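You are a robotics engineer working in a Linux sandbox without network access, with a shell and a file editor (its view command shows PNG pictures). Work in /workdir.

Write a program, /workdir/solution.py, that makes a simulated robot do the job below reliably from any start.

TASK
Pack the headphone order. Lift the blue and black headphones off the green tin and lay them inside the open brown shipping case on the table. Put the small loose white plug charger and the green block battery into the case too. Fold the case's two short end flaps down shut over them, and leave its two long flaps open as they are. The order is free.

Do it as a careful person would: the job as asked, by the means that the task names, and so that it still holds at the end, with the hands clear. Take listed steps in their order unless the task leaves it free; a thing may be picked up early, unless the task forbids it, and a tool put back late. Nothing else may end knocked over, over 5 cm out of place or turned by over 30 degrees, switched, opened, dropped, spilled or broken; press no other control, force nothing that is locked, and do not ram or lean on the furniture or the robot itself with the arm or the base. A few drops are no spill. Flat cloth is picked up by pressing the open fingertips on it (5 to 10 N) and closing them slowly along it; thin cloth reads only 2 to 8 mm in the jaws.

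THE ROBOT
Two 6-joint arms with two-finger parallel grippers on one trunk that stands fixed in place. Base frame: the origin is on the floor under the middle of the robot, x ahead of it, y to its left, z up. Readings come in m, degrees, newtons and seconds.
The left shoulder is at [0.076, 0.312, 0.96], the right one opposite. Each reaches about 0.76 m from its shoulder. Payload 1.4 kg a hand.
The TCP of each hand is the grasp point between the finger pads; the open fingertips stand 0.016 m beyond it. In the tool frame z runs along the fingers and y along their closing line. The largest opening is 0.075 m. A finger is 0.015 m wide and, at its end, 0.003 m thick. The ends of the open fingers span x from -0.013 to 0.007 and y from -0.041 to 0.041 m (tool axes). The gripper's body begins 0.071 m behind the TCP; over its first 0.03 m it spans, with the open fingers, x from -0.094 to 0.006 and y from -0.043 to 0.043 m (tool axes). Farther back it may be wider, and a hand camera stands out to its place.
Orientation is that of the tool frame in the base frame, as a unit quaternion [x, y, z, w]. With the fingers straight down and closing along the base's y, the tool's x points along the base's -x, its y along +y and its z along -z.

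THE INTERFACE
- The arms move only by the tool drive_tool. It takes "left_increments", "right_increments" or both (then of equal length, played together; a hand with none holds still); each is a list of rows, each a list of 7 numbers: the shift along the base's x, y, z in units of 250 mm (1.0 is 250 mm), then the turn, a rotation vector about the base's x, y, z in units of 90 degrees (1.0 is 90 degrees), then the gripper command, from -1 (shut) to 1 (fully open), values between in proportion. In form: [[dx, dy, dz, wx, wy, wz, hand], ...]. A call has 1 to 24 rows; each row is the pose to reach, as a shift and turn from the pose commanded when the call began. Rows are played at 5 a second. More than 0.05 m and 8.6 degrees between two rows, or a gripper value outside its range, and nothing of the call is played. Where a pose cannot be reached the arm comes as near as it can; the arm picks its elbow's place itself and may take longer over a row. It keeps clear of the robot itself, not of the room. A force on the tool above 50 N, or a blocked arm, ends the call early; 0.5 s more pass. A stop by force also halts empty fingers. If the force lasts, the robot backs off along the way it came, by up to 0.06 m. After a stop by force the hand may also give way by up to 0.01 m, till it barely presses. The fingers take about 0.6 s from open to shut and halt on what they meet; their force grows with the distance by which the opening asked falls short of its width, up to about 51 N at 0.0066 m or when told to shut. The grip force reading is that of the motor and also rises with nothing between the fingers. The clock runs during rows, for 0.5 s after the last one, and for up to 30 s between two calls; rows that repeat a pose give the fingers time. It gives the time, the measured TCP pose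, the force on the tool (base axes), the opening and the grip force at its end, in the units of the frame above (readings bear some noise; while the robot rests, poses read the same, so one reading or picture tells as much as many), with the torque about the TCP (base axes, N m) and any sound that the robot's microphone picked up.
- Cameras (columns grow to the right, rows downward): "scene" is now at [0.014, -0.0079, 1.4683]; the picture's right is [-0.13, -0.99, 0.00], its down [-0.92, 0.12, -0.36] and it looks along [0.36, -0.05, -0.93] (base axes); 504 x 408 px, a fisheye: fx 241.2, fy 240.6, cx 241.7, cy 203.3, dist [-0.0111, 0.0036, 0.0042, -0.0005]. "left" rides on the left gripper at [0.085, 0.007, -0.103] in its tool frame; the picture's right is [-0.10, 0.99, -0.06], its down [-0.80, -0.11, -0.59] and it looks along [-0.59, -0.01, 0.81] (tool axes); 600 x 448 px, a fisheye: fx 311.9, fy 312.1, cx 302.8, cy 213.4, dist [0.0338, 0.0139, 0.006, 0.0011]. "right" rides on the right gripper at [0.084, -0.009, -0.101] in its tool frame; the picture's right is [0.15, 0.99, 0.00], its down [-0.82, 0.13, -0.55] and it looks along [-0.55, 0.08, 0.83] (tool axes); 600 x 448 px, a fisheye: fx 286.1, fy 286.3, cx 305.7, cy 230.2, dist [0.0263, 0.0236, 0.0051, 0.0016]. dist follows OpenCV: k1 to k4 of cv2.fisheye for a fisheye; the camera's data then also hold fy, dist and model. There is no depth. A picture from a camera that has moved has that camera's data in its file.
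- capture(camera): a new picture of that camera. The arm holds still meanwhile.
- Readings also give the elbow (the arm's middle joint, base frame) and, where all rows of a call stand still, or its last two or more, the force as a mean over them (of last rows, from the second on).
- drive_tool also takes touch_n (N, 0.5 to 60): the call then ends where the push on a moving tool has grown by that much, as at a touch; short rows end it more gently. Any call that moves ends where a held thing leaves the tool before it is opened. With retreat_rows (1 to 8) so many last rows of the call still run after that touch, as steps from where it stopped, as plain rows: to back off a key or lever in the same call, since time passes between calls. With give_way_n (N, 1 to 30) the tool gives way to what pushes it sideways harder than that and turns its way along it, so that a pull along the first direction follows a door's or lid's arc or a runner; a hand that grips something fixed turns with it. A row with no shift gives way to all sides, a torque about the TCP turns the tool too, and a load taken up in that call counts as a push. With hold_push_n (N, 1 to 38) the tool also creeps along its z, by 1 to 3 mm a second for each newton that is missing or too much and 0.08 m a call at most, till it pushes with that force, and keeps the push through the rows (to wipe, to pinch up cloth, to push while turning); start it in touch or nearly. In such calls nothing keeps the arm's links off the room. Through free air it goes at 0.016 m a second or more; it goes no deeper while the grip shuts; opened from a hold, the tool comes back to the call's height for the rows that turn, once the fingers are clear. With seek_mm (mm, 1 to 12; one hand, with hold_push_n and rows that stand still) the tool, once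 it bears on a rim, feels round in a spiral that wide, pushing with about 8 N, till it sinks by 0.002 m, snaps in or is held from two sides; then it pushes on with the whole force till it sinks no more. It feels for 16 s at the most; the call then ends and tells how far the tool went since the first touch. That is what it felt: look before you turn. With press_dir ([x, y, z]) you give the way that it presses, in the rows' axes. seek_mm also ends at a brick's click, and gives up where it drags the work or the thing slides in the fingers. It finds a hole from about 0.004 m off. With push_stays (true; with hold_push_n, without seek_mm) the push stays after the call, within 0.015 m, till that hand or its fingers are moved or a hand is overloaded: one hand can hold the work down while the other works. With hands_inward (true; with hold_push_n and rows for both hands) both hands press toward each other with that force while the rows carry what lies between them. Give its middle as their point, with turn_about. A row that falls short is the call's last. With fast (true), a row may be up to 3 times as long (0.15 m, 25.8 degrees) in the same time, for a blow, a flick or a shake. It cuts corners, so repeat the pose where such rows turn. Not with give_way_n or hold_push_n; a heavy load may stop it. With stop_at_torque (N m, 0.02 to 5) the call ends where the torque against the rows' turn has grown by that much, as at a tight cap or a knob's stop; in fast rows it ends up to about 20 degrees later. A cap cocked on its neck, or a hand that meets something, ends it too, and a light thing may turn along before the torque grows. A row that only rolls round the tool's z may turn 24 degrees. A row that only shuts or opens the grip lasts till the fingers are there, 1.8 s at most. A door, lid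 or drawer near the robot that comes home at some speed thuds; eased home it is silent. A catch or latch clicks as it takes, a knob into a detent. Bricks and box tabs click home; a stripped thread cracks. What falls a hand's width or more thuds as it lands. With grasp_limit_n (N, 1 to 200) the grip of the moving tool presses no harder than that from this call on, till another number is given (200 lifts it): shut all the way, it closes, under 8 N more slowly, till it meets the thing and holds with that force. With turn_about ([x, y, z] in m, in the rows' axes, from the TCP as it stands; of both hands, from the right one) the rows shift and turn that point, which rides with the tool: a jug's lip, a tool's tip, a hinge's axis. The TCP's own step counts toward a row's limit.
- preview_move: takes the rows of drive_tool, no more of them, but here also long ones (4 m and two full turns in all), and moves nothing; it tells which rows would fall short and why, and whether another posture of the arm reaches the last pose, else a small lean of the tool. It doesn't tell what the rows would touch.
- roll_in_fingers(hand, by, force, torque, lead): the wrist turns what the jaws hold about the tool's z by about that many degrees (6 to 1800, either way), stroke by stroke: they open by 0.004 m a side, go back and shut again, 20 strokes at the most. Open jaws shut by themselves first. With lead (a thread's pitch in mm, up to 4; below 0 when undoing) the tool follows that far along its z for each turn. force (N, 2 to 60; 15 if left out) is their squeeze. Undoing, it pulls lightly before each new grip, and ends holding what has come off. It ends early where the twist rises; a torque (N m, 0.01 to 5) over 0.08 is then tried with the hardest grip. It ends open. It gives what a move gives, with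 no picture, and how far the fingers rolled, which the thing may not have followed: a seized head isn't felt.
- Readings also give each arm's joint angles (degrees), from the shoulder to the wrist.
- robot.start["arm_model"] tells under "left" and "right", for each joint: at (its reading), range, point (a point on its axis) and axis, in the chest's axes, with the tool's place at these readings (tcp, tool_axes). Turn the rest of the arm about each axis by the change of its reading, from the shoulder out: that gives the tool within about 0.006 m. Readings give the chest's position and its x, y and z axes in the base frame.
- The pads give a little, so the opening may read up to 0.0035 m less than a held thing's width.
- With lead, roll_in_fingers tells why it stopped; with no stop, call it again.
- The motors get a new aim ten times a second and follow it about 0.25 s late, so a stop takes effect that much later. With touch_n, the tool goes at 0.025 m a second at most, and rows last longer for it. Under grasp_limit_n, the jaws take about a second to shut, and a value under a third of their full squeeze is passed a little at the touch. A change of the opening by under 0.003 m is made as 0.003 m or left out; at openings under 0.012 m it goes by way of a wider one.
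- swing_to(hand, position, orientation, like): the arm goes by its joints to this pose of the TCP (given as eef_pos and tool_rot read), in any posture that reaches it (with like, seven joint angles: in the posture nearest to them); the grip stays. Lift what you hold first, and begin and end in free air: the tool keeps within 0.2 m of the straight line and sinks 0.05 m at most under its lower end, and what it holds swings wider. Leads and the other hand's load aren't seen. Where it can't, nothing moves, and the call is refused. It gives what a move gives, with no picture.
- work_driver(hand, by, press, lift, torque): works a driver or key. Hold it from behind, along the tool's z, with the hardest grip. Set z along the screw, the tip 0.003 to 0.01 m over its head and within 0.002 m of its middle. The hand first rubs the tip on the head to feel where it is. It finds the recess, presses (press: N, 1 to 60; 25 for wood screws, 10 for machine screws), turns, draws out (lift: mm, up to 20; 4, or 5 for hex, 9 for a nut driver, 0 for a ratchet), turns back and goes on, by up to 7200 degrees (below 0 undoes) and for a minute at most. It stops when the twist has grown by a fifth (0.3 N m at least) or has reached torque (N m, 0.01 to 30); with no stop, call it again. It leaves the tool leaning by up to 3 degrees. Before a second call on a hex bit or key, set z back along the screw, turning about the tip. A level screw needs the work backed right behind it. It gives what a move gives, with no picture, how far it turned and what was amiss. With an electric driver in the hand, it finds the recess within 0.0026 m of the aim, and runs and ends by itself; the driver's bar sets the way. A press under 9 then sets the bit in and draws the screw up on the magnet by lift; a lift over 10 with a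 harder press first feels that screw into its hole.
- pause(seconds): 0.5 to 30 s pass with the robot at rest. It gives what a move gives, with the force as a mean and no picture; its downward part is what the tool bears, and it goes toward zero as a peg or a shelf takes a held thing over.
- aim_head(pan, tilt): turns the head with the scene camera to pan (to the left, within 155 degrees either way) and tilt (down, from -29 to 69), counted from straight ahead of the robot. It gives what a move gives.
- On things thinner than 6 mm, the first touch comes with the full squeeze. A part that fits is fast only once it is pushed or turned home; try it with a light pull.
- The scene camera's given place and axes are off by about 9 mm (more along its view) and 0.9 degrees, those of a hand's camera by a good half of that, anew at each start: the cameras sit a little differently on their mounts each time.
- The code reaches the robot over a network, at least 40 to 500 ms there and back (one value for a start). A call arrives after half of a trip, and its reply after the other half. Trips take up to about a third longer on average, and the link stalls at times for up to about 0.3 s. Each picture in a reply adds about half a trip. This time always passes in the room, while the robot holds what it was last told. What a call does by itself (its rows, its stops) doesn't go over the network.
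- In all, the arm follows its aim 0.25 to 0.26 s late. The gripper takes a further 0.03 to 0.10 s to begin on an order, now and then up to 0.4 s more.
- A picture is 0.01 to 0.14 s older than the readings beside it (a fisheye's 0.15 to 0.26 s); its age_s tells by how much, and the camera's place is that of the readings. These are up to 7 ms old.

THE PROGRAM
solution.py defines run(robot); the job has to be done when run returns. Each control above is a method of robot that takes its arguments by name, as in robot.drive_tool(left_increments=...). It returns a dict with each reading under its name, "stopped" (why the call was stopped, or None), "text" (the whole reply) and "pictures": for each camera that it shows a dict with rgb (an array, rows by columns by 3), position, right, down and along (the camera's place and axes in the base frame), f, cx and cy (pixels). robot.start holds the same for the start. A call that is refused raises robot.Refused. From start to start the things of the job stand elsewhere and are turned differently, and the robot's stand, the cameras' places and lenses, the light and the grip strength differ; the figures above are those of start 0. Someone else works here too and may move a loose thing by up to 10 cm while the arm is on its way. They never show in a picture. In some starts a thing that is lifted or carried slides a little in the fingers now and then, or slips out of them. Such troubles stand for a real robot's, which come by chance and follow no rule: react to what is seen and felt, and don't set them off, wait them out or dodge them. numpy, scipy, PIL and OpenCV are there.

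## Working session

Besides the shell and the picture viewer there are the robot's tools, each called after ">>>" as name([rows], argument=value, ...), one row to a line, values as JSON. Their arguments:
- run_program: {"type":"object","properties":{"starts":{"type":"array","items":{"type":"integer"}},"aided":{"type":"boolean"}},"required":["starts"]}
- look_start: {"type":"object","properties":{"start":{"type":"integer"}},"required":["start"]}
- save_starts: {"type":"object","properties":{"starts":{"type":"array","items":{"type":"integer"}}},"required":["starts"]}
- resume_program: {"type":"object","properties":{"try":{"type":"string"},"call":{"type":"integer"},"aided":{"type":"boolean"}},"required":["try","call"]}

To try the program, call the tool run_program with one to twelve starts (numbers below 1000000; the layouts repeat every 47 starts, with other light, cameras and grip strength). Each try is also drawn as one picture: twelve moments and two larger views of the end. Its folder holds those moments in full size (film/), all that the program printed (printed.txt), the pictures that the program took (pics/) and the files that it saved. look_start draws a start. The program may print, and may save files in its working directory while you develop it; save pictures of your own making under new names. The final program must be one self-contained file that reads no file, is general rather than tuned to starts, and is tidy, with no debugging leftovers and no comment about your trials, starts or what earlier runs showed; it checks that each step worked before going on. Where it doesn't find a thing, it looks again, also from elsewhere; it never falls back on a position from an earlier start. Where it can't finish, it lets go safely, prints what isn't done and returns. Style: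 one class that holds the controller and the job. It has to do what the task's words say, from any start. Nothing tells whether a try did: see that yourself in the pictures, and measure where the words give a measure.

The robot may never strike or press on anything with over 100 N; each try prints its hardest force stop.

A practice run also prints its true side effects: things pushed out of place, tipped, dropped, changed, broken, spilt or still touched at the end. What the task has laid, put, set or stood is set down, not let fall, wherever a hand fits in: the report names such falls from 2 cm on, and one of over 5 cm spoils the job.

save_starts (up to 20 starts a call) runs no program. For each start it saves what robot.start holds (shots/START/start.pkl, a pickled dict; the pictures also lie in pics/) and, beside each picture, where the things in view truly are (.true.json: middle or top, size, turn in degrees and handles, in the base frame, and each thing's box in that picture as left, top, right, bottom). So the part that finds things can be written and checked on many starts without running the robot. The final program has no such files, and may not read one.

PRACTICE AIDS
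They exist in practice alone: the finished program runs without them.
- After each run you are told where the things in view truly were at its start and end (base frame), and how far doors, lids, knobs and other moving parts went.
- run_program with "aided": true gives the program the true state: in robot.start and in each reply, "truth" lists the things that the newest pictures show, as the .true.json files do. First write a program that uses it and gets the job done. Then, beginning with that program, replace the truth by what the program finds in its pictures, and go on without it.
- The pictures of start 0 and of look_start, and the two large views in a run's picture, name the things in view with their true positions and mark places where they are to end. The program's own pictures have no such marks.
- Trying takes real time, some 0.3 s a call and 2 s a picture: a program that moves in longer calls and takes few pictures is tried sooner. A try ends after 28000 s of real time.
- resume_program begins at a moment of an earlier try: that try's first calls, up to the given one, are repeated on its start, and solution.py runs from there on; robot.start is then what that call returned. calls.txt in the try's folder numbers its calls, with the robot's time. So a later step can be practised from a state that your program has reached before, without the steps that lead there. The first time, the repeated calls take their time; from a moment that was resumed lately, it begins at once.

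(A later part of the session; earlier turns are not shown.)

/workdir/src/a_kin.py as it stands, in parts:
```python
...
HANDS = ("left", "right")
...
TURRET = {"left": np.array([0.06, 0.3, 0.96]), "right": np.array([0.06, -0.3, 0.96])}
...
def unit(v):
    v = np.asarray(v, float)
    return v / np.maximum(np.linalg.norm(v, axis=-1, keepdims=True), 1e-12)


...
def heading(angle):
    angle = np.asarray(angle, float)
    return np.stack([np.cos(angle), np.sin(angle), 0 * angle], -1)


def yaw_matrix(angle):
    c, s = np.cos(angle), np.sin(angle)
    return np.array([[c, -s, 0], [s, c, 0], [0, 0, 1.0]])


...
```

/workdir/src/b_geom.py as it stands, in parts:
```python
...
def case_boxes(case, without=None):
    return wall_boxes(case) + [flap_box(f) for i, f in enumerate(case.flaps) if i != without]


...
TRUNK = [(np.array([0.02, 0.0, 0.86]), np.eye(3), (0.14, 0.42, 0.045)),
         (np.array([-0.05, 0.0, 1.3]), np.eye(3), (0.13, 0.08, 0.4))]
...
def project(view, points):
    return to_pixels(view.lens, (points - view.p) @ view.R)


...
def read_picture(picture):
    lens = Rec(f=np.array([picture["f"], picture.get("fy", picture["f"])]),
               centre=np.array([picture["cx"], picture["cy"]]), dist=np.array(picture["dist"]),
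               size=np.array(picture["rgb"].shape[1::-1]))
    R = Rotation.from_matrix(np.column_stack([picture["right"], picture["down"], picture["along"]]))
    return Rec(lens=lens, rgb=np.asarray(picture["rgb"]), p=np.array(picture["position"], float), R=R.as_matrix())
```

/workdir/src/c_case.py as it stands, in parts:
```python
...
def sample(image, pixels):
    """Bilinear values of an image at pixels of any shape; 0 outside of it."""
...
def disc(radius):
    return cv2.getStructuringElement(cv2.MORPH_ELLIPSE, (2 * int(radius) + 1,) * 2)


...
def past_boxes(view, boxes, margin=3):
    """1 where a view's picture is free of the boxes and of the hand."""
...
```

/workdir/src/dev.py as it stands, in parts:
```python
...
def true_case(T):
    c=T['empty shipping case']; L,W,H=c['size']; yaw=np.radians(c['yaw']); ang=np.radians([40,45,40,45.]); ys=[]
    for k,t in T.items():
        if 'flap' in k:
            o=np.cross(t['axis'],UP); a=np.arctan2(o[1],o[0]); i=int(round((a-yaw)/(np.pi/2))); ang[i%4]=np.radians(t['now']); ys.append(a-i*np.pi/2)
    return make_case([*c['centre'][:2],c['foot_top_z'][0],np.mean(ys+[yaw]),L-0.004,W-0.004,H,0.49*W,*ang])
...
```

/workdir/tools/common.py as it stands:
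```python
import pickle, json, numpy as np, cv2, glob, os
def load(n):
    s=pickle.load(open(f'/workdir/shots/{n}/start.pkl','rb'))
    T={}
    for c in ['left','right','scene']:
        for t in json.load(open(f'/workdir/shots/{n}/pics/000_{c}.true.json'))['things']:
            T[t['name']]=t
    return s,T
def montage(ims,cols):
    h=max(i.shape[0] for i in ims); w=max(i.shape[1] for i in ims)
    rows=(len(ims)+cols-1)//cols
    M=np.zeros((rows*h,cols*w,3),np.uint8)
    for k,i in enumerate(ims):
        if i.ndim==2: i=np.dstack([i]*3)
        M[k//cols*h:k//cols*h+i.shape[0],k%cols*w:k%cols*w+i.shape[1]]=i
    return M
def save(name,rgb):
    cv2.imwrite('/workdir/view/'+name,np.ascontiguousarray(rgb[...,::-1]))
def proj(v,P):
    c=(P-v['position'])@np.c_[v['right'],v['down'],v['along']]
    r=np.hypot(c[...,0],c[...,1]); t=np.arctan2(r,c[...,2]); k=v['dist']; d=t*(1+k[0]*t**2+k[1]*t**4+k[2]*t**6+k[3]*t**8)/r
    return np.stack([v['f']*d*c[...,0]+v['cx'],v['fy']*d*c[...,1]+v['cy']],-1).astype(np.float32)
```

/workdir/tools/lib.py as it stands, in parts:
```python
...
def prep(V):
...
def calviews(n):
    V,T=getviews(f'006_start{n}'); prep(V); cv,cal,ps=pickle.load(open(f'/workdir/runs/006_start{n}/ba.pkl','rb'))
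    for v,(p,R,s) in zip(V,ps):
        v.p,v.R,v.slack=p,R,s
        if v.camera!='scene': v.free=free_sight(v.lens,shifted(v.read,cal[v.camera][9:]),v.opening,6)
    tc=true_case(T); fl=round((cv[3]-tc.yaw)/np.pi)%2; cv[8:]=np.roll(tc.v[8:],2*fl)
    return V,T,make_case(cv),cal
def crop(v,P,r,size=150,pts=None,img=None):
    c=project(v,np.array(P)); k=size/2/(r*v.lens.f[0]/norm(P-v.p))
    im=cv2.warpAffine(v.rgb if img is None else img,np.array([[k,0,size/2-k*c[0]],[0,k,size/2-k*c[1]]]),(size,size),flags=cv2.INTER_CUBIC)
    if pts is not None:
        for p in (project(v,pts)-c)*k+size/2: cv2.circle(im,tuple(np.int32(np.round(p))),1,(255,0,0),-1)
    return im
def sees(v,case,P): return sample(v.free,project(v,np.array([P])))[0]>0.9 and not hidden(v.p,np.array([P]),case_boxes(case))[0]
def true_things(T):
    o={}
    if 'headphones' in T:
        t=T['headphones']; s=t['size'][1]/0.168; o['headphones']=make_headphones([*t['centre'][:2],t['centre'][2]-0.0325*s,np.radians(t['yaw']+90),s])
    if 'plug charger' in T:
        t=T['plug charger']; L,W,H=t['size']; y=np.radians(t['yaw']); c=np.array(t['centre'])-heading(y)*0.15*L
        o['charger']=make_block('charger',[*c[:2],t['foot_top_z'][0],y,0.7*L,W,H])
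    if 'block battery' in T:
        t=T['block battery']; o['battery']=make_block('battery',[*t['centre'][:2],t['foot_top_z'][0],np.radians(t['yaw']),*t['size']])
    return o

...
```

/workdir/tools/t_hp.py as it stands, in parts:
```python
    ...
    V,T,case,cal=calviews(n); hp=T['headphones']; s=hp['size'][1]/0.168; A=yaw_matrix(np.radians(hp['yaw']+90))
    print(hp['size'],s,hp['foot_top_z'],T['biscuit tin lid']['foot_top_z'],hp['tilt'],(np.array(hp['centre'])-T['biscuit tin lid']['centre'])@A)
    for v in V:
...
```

View /workdir/view/a.png

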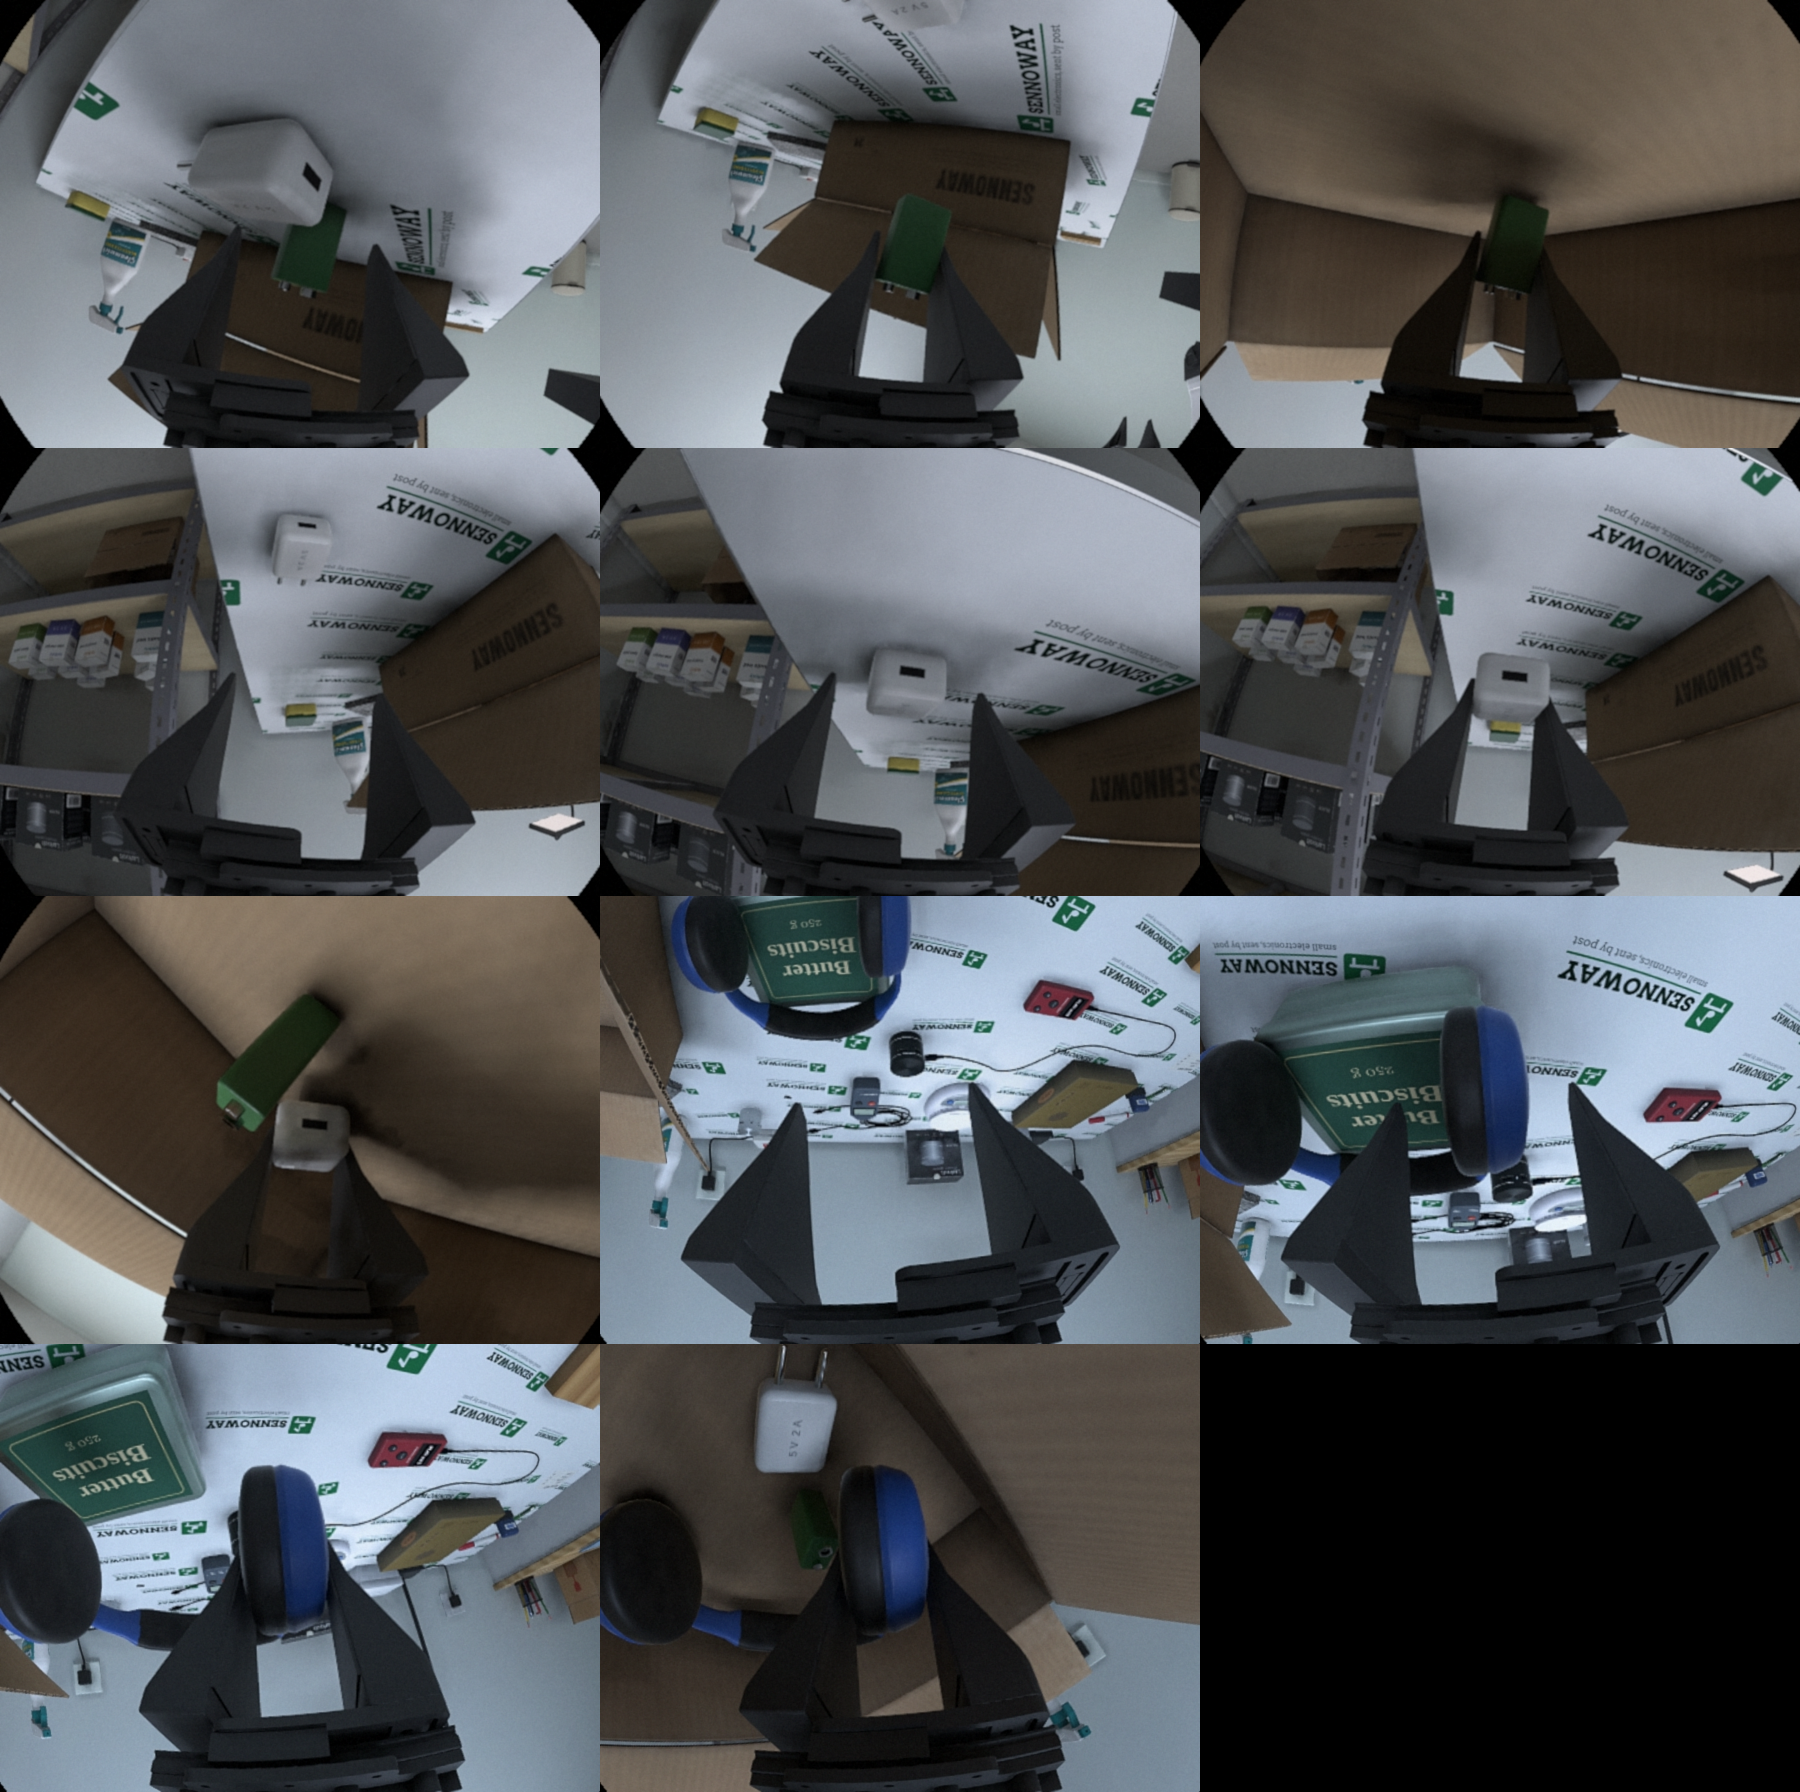

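```bash
cd /workdir/tools && cat > t.py <<'E'
from lib import *
ims=[]
for n in range(12):
    V,T,case,cal=calviews(n); v=V[0]
    xs,ys=np.meshgrid(np.arange(1.3,-0.1,-0.004),np.arange(0.6,-1.0,-0.004),indexing='ij'); g=np.dstack([xs,ys,0*xs+case.table])
    im=np.ascontiguousarray(sample(v.rgb,project(v,g)))
    for h in HANDS: cv2.circle(im,(int((0.6-TURRET[h][1])/0.004),int((1.3-0.06)/0.004)),3,(255,0,0),-1)
    cv2.putText(im,'%d %d'%(n,T['biscuit tin lid']['yaw']+90),(5,20),0,0.7,(255,255,0),2); ims.append(im)
save('a.png',montage(ims,4))
print(sorted((load(n)[1]['headphones']['yaw']+90,n) for n in range(47)))
E
python t.py
```

```text
[(-34.0, 7), (-22.0, 18), (-21.0, 11), (-19.0, 34), (-18.0, 45), (-16.0, 29), (-16.0, 43), (-15.0, 1), (-14.0, 6), (-14.0, 12), (-14.0, 25), (-14.0, 40), (-10.0, 14), (-10.0, 41), (-8.0, 22), (-8.0, 23), (-7.0, 37), (-6.0, 2), (-6.0, 33), (-6.0, 38), (-4.0, 16), (-4.0, 17), (-2.0, 28), (-2.0, 31), (-1.0, 32), (0.0, 15), (0.0, 24), (1.0, 10), (1.0, 21), (1.0, 30), (2.0, 39), (4.0, 35), (7.0, 9), (7.0, 13), (7.0, 27), (7.0, 42), (7.0, 44), (8.0, 5), (12.0, 19), (12.0, 36), (15.0, 0), (17.0, 3), (18.0, 26), (20.0, 20), (21.0, 46), (23.0, 4), (53.0, 8)]
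```

View /workdir/view/a.png

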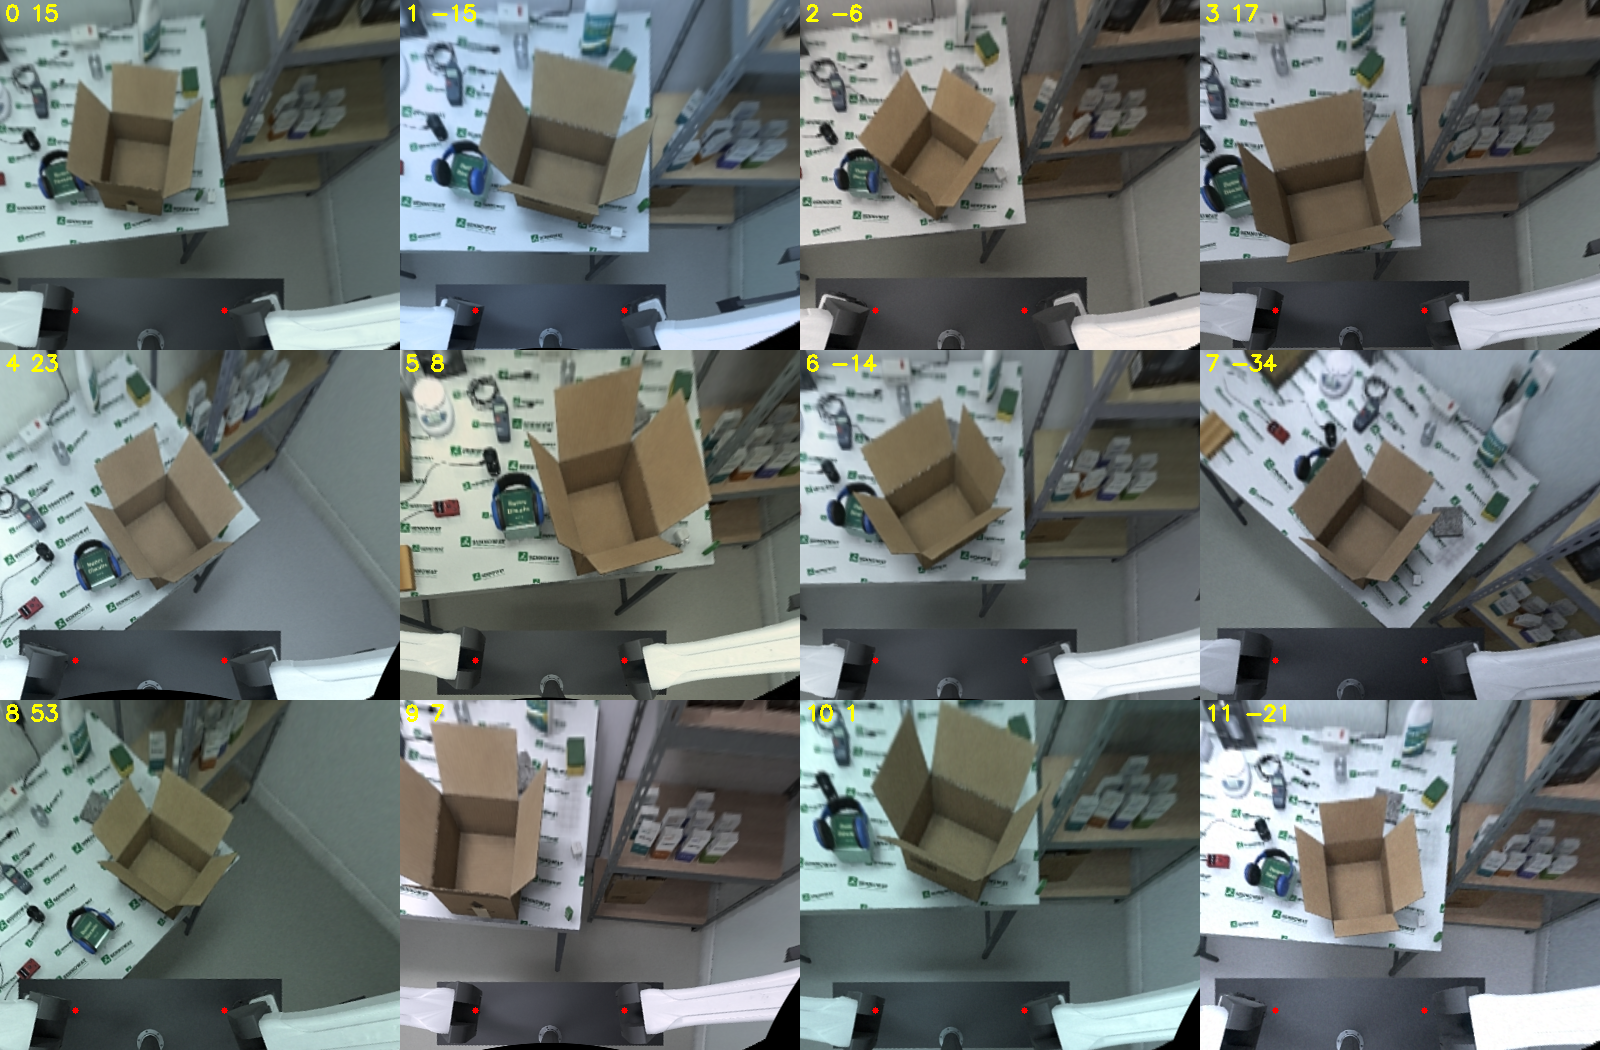

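```bash
cd /workdir && cat > src/g_table.py <<'E'


# ---------------------------------------------------------------- finding the table
def turned_grid(middle, yaw, reach, step):
    """Level points round a middle; the first index runs along the heading, the second to its left."""
    offsets = np.arange(-round(reach / step), round(reach / step) + 1) * step
    return middle + offsets[:, None, None] * heading(yaw) + offsets[None, :, None] * heading(yaw + np.pi / 2)


def find_table(view, case):
    """The bright table top under the case: its heading, its front right corner and its depth."""
    seen, light = past_boxes(view, case_boxes(case), 2), np.log(view.grey)

    def outline(yaw, step=0.004):
        grid = turned_grid(case.foot, yaw, 0.8, step)
        pixels, middle = project(view, grid), len(grid) // 2
        image = cv2.morphologyEx(sample(light, pixels), cv2.MORPH_CLOSE, disc(5))
        valid = cv2.erode((sample(seen, pixels) > 0.9).astype(np.uint8), disc(3))
        front, right = (np.tanh(np.gradient(cv2.blur(image, (3, 3)), axis=k) / 0.12) * valid for k in (0, 1))
        score = (front[:, ::-1].cumsum(1)[:, ::-1] + right[::-1].cumsum(0)[::-1])[:middle - 20, :middle - 20]
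        row, col = np.unravel_index(score.argmax(), score.shape)
        back = middle + 50 + front[middle + 50:, col:].sum(1).argmin()
        return Rec(score=score[row, col] * step, yaw=yaw, corner=grid[row, col], depth=(back - row) * step)

    rough = max(map(outline, np.radians(np.arange(-58, 59, 2))), key=lambda table: table.score)
    return max(map(outline, rough.yaw + np.radians(np.arange(-1, 1.1, 0.33))), key=lambda table: table.score)
E
cd tools && cat > t.py <<'E'
from lib import *
ims=[]; ims2=[]
for n in range(12):
    V,T,case,cal=calviews(n); v=V[0]; t0=time.time(); t=find_table(v,case); A=yaw_matrix(t.yaw)
    print(n,'%.2f %.1f %.3f'%(t.score,np.degrees(t.yaw),t.depth),t.corner,'%.1fs'%(time.time()-t0),*[((np.array(T[k]['centre'])-t.corner)@A)[:2] for k in ('empty shipping case','headphones','plug charger','block battery','granite tile','black speaker','spray bottle') if k in T])
    xs,ys=np.meshgrid(np.arange(0.9,-0.05,-0.004),np.arange(0.7,-0.25,-0.004),indexing='ij'); g=t.corner+np.dstack([xs,ys,0*xs])@A.T
    im=np.ascontiguousarray(sample(v.rgb,project(v,g))); cv2.rectangle(im,(-1,int((0.9-t.depth)/0.004)),(175,225),(255,0,0)); ims.append(im)
    # the upright plane along the right edge, from the views that look at it most squarely
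    zs,xs=np.meshgrid(np.arange(0.3,-0.1,-0.002),np.arange(0.1,0.6,0.002),indexing='ij'); g=t.corner+np.dstack([xs,0*xs-0.01,zs])@A.T
    P=t.corner+A@[0.33,0,0.05]
    c=sorted([w for w in V[2:] if sees(w,case,P)],key=lambda w:-abs(unit(w.p-P)@A[:,1]))[:1]
    for w in ([v]+c+[v])[:2]:
        im=np.ascontiguousarray(sample(w.rgb,project(w,g))); im[::4,100]=(255,0,0); im[::4,125]=(255,255,0); ims2.append(im)
save('a.png',montage(ims+ims2,6))
E
python t.py
```

```text
0 1.79 6.7 0.848 [ 0.398 -0.312  0.715] 0.8s [0.235 0.338] [0.229 0.616] [0.122 0.06 ] [0.122 0.11 ] [0.403 0.73 ]
1 1.65 -0.3 0.848 [ 0.295 -0.395  0.819] 0.7s [0.265 0.353] [0.273 0.702] [0.071 0.13 ] [0.175 0.037] [0.464 0.829]
2 1.81 5.7 0.848 [ 0.408 -0.301  0.706] 0.6s [0.215 0.343] [0.222 0.611] [0.186 0.082] [0.034 0.07 ] [0.561 0.214] [0.408 0.731]
3 1.42 4.0 0.832 [ 0.317 -0.282  0.797] 0.6s [0.135 0.348] [0.243 0.694] [0.137 0.086] [0.011 0.136] [0.535 0.224] [0.452 0.813]
4 0.87 -0.0 0.932 [ 0.181 -0.553  0.737] 0.7s [0.342 0.511] [0.231 0.75 ] [0.479 0.31 ] [0.383 0.272] [0.662 0.629] [0.295 0.956]
5 1.35 6.0 0.968 [ 0.445 -0.656  0.813] 0.7s [0.187 0.451] [0.249 0.756] [0.105 0.126] [0.046 0.031] [0.459 0.84 ]
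6 1.72 1.0 0.872 [ 0.382 -0.298  0.743] 0.7s [0.221 0.334] [0.24  0.626] [0.081 0.117] [0.053 0.008] [0.419 0.751]
7 1.65 -42.0 0.836 [ 0.149 -0.194  0.711] 0.7s [0.177 0.355] [0.253 0.62 ] [0.219 0.106] [0.114 0.089] [0.47  0.164] [0.405 0.725]
8 0.78 -0.3 0.836 [ 0.181 -0.816  0.717] 0.7s [0.402 0.771] [0.176 1.044] [0.499 0.561] [0.469 0.501] [0.245 1.26 ]
9 1.61 -5.0 0.860 [ 0.381 -0.113  0.824] 0.7s [0.181 0.376] [0.24  0.732] [0.297 0.032] [0.045 0.045] [0.459 0.832]
10 1.40 1.3 0.948 [ 0.483 -0.352  0.8  ] 0.7s [0.194 0.327] [0.254 0.719] [0.115 0.066] [0.049 0.002] [0.455 0.813]
11 1.65 -4.3 0.840 [ 0.298 -0.36   0.709] 0.7s [0.193 0.345] [0.222 0.656] [0.116 0.086] [0.046 0.02 ] [0.406 0.726]
```

View /workdir/view/a.png

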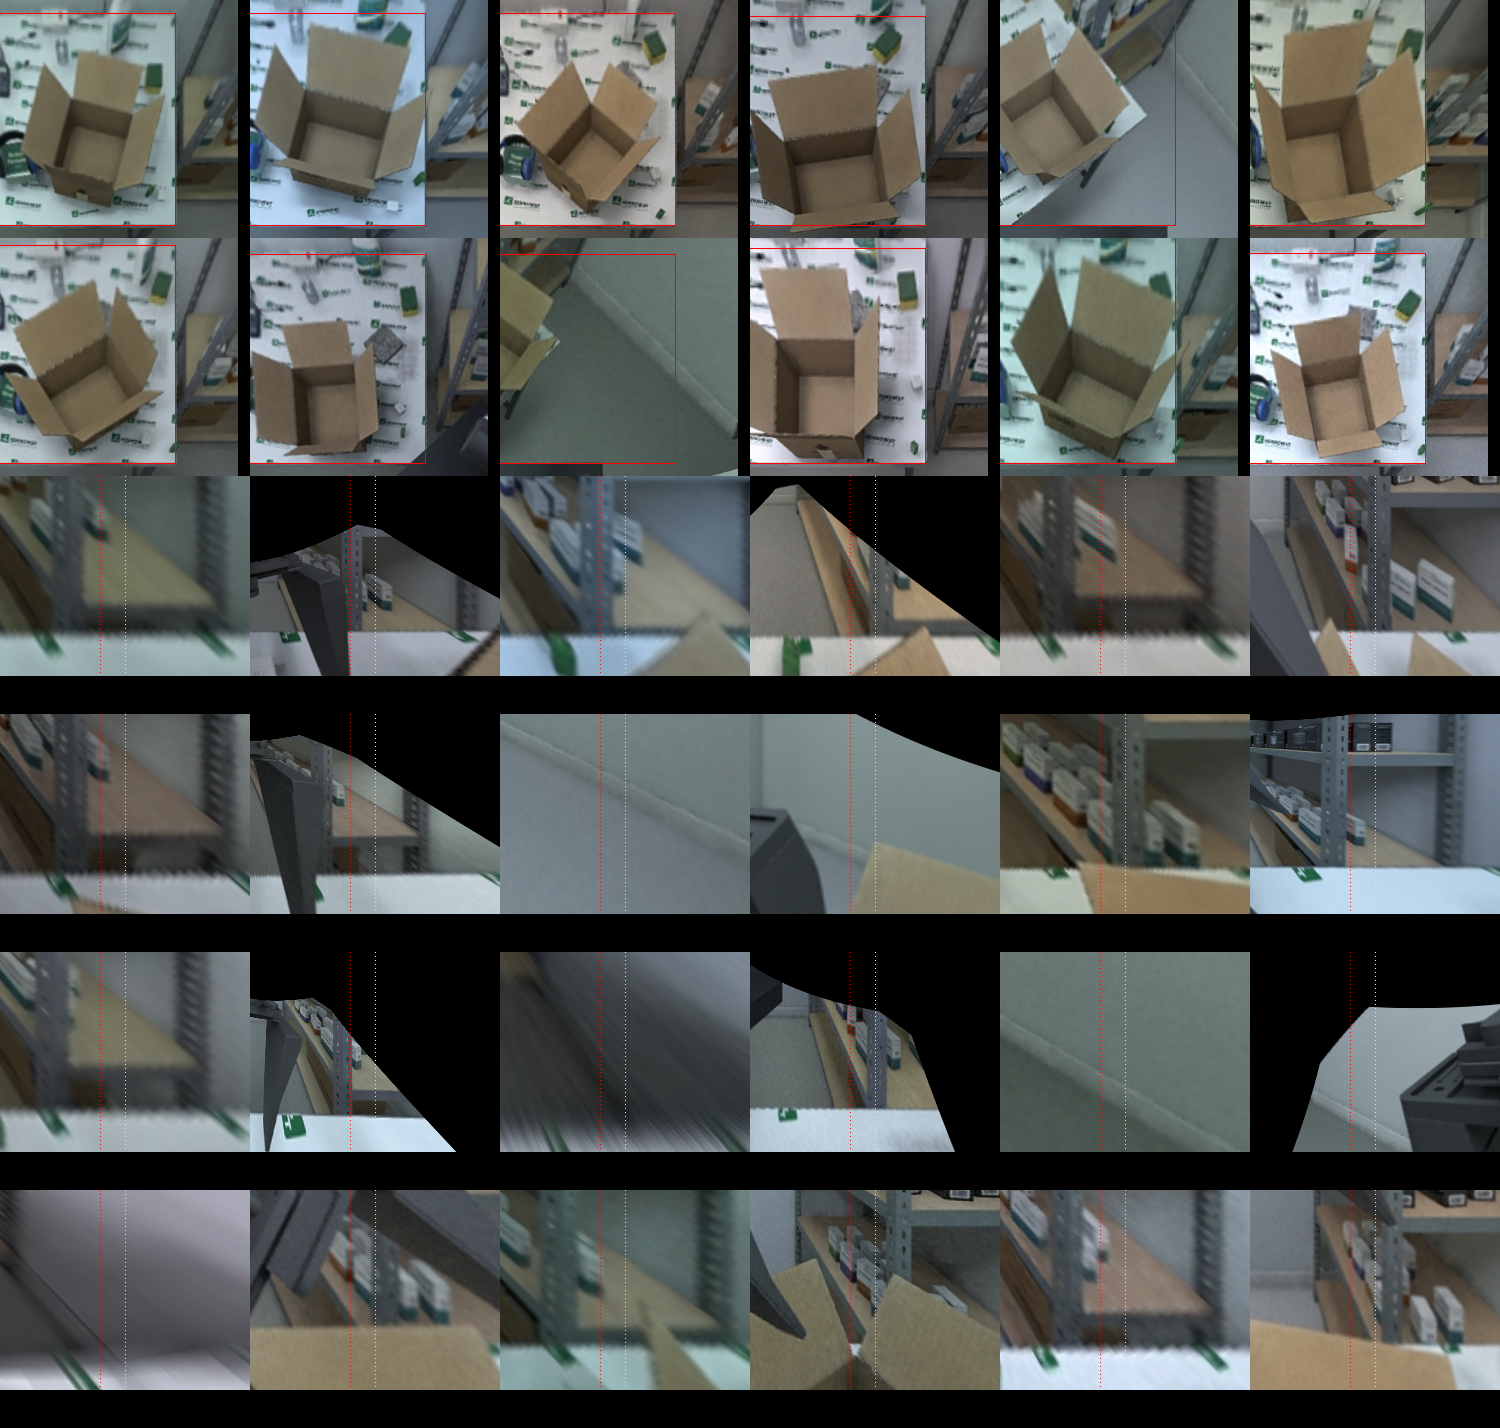

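```bash
cd /workdir && sed -i 's/past_boxes(view, case_boxes(case), 2), np.log(view.grey)/past_boxes(view, case_boxes(case) + TRUNK[:1], 2), np.log(view.grey)/' src/g_table.py && cd tools && sed -i 's/0\*xs-0.01,zs/0*xs-0.11,zs/; s/np.arange(0.1,0.6,0.002)/np.arange(0.2,0.7,0.002)/; s/A@\[0.33,0,0.05\]/A@[0.42,-0.1,0.05]/; s/ims+ims2/ims2/' t.py && python t.py | cut -c1-100
```

```text
0 1.79 6.7 0.848 [ 0.398 -0.312  0.715] 0.9s [0.235 0.338] [0.229 0.616] [0.122 0.06 ] [0.122 0.11 ]
1 1.65 -0.3 0.848 [ 0.295 -0.395  0.819] 0.7s [0.265 0.353] [0.273 0.702] [0.071 0.13 ] [0.175 0.037
2 1.81 5.7 0.848 [ 0.408 -0.301  0.706] 0.7s [0.215 0.343] [0.222 0.611] [0.186 0.082] [0.034 0.07 ]
3 1.42 4.0 0.832 [ 0.317 -0.282  0.797] 0.7s [0.135 0.348] [0.243 0.694] [0.137 0.086] [0.011 0.136]
4 0.49 -51.4 1.040 [-0.03   0.373  0.737] 0.7s [0.669 0.173] [0.413 0.235] [0.912 0.154] [0.882 0.05
5 1.35 6.0 0.968 [ 0.445 -0.656  0.813] 0.8s [0.187 0.451] [0.249 0.756] [0.105 0.126] [0.046 0.031]
6 1.72 1.0 0.872 [ 0.382 -0.298  0.743] 0.8s [0.221 0.334] [0.24  0.626] [0.081 0.117] [0.053 0.008]
7 1.53 -42.0 0.836 [ 0.149 -0.194  0.711] 0.8s [0.177 0.355] [0.253 0.62 ] [0.219 0.106] [0.114 0.08
8 0.56 45.3 0.848 [ 0.664 -0.36   0.717] 0.8s [0.169 0.274] [0.206 0.627] [0.087 0.058] [0.022 0.038
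9 1.61 -5.0 0.860 [ 0.381 -0.113  0.824] 0.8s [0.181 0.376] [0.24  0.732] [0.297 0.032] [0.045 0.045
10 1.40 1.3 0.948 [ 0.483 -0.352  0.8  ] 0.8s [0.194 0.327] [0.254 0.719] [0.115 0.066] [0.049 0.002
11 1.65 -4.3 0.840 [ 0.298 -0.36   0.709] 0.8s [0.193 0.345] [0.222 0.656] [0.116 0.086] [0.046 0.02
```

View /workdir/view/a.png

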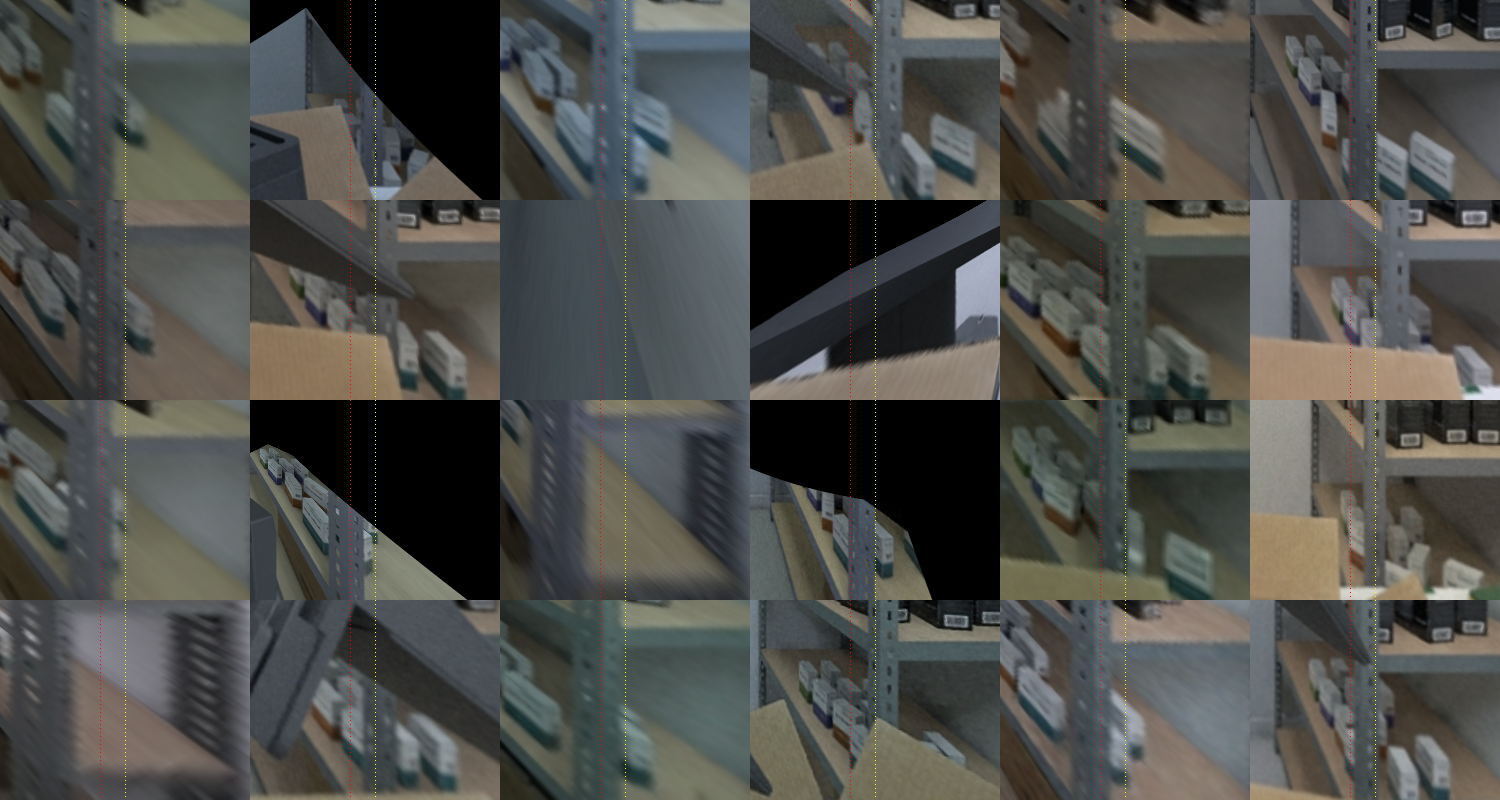

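```bash
cd /workdir && cat > src/g_table.py <<'E'


# ---------------------------------------------------------------- finding the table
def turned_grid(middle, yaw, ahead, left):
    """Level points at all pairs of offsets from a middle, ahead along a heading and to its left."""
    return middle + ahead[:, None, None] * heading(yaw) + left[None, :, None] * heading(yaw + np.pi / 2)


def find_table(views, case):
    """The bright table top under the case: its heading and its front right corner."""
    step = 0.005
    ahead, left = np.arange(-0.42, 0.85, step), np.arange(-0.65, 0.9, step)
    layers = [np.dstack([np.log(v.grey), past_boxes(v, case_boxes(case) + TRUNK[:1], 2)]) for v in views]

    def outline(yaw):
        grid, edges = turned_grid(case.foot, yaw, ahead, left), 0
        for view, layer in zip(views, layers):
            light, seen = cv2.split(sample(layer, project(view, grid)))
            light = cv2.blur(cv2.morphologyEx(light, cv2.MORPH_CLOSE, disc(4)), (3, 3))
            edges += np.tanh(np.array(np.gradient(light)) / 0.08) * cv2.erode(np.uint8(seen > 0.9), disc(2))
        front = edges[0, :, ::-1].cumsum(1)[:, ::-1]
        score = front + edges[1, ::-1].cumsum(0)[::-1] - front[ahead > 0.45].min(0)
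        score = score[ahead < -0.08][:, left < -0.1]
        row, col = np.unravel_index(score.argmax(), score.shape)
        return Rec(score=score[row, col] * step, yaw=yaw, axes=yaw_matrix(yaw), corner=grid[row, col])

    rough = max(map(outline, np.radians(np.arange(-58, 59, 2))), key=lambda table: table.score)
    return max(map(outline, rough.yaw + np.radians([-0.7, 0, 0.7])), key=lambda table: table.score)


def over_table(table, points):
    """How far points lie within the table's front and right edges."""
    return ((points - table.corner) @ table.axes)[..., :2].min(-1)


def keep_out(table):
    """Boxes round the rack beside the table and round the tall things at the table's back."""
    return [(table.corner + table.axes @ [0.92, -0.60, 0], table.axes, (0.5, 0.5, 1.5)),
            (table.corner + table.axes @ [1.16, 0.5, 0], table.axes, (0.5, 1.5, 0.5))]
E
cd tools && cat > t.py <<'E'
from lib import *
for n in range(12):
    V,T,case,cal=calviews(n); v=V[0]; t0=time.time(); t=find_table([v],case); A=yaw_matrix(t.yaw)
    print(n,'%.2f %.1f'%(t.score,np.degrees(t.yaw)),t.corner,'%.1fs'%(time.time()-t0),*[(k[:6],((np.array(T[k]['centre'])-t.corner)@A)[:2].round(2).tolist()) for k in ('empty shipping case','granite tile','black speaker','spray bottle','sponge') if k in T])
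print(T.keys())
o=[]
for n in range(60):
    s,T=load(n); v=read_picture(s['pictures']['scene']); v.camera='scene'; prep([v]); case=true_case(T); t=find_table([v],case)
    o.append('%d: %.1f %3d %s'%(n,t.score,np.degrees(t.yaw),((np.array(T['headphones']['centre'])-t.corner)@t.axes)[:2].round(2)))
for i in range(0,60,5): print(' | '.join(o[i:i+5]))
E
python t.py
```

```text
0 2.47 6.7 [ 0.4   -0.311  0.715] 0.3s ('empty ', [0.23, 0.34]) ('black ', [0.4, 0.73]) ('sponge', [0.57, 0.09])
1 2.18 -0.7 [ 0.293 -0.391  0.819] 0.3s ('empty ', [0.26, 0.35]) ('black ', [0.46, 0.83])
2 2.58 5.3 [ 0.406 -0.296  0.706] 0.3s ('empty ', [0.21, 0.34]) ('granit', [0.56, 0.21]) ('black ', [0.4, 0.73])
3 1.92 4.0 [ 0.313 -0.285  0.797] 0.3s ('empty ', [0.14, 0.35]) ('granit', [0.54, 0.23]) ('black ', [0.46, 0.81])
4 0.85 38.7 [ 0.623 -0.44   0.737] 0.3s ('empty ', [0.17, 0.37]) ('granit', [0.49, 0.27]) ('black ', [0.41, 0.75])
5 2.10 6.0 [ 0.442 -0.659  0.813] 0.3s ('empty ', [0.19, 0.45]) ('black ', [0.46, 0.84])
6 2.30 1.3 [ 0.384 -0.298  0.743] 0.3s ('empty ', [0.22, 0.33]) ('black ', [0.42, 0.75])
7 2.14 -42.0 [ 0.15  -0.194  0.711] 0.3s ('empty ', [0.18, 0.35]) ('granit', [0.47, 0.16]) ('black ', [0.4, 0.72]) ('sponge', [0.63, 0.06])
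8 1.21 46.0 [ 0.673 -0.367  0.717] 0.3s ('empty ', [0.17, 0.28]) ('black ', [0.42, 0.73])
9 2.14 -4.7 [ 0.387 -0.118  0.824] 0.3s ('empty ', [0.18, 0.38]) ('black ', [0.46, 0.83])
10 2.02 1.3 [ 0.484 -0.354  0.8  ] 0.3s ('empty ', [0.19, 0.33]) ('black ', [0.45, 0.82])
11 2.33 -4.7 [ 0.293 -0.355  0.709] 0.3s ('empty ', [0.2, 0.34]) ('black ', [0.41, 0.72])
dict_keys(['headphones', 'case', 'plug charger', 'empty shipping case', 'block battery', 'empty shipping case right flap', 'empty shipping case left flap', 'empty shipping case back flap', 'empty shipping case front flap', 'biscuit tin lid', 'biscuit tin', 'audio lead speaker plug', 'black speaker', 'music player play button', 'music player', 'memory card', 'sound meter power button'])
0: 2.4   6 [0.22 0.62] | 1: 1.7   0 [0.28 0.69] | 2: 2.1   5 [0.21 0.61] | 3: 1.2   4 [0.25 0.69] | 4: 0.9  40 [0.25 0.64]
5: 1.7   6 [0.27 0.75] | 6: 2.2   0 [0.22 0.62] | 7: 1.7 -42 [0.26 0.62] | 8: 0.9  48 [0.19 0.64] | 9: 1.4  -4 [0.26 0.73]
10: 1.6   2 [0.25 0.74] | 11: 2.0  -4 [0.21 0.66] | 12: 1.9   7 [0.28 0.73] | 13: 1.2  -4 [0.28 0.61] | 14: 1.1   6 [0.25 0.73]
15: 2.0  -6 [0.2  0.65] | 16: 1.1   0 [0.29 0.7 ] | 17: 1.2  -4 [0.24 0.64] | 18: 1.9  -8 [0.22 0.65] | 19: 1.6   7 [0.24 0.73]
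20: 1.6   2 [0.25 0.63] | 21: 1.8  -5 [0.25 0.64] | 22: 2.0   0 [0.22 0.63] | 23: 1.5  -4 [0.24 0.56] | 24: 1.5  -6 [0.24 0.64]
25: 1.5   1 [0.19 0.6 ] | 26: 1.8   0 [0.23 0.66] | 27: 1.7   4 [0.23 0.67] | 28: 2.2   6 [0.25 0.64] | 29: 2.1   0 [0.21 0.67]
30: 1.6   4 [0.25 0.7 ] | 31: 1.5   4 [0.21 0.63] | 32: 1.4   5 [0.22 0.62] | 33: 2.1  -4 [0.2  0.65] | 34: 2.2  -2 [0.18 0.71]
35: 2.0   2 [0.24 0.7 ] | 36: 1.7   6 [0.27 0.75] | 37: 1.5  -5 [0.25 0.72] | 38: 2.2  -2 [0.25 0.68] | 39: 1.3  -4 [0.26 0.69]
40: 1.7   0 [0.26 0.67] | 41: 2.1  -2 [0.25 0.72] | 42: 1.7   0 [0.25 0.7 ] | 43: 1.9  -6 [0.18 0.62] | 44: 1.8  -4 [0.25 0.72]
45: 2.0   0 [0.23 0.63] | 46: 1.4  40 [0.27 0.71] | 47: 2.2   6 [0.23 0.6 ] | 48: 1.7   0 [0.25 0.69] | 49: 1.8   6 [0.22 0.63]
50: 1.5   4 [0.24 0.7 ] | 51: 1.2  40 [0.26 0.63] | 52: 1.7   6 [0.26 0.76] | 53: 2.4   1 [0.23 0.63] | 54: 1.6 -42 [0.27 0.62]
55: 1.0  46 [0.21 0.64] | 56: 1.6  -5 [0.24 0.74] | 57: 1.5   2 [0.26 0.73] | 58: 1.8  -6 [0.21 0.64] | 59: 1.8   6 [0.26 0.7 ]
```

```bash
cd /workdir/tools && cat > t.py <<'E'
from lib import *
ims=[]
for n in range(12):
    V,T,case,cal=calviews(n); th=true_things(T); t=th['charger']
    vs=[V[0]]+[v for v in V if v.tag=='case' and sees(v,case,t.middle)][-1:]+[v for v in V if v.tag=='plug charger']
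    ims+=([crop(v,t.middle,0.06,150) for v in vs]+[np.zeros((150,150,3),np.uint8)]*3)[:5]
save('a.png',montage(ims,10))
E
python t.py
```

```text
(no output)
```

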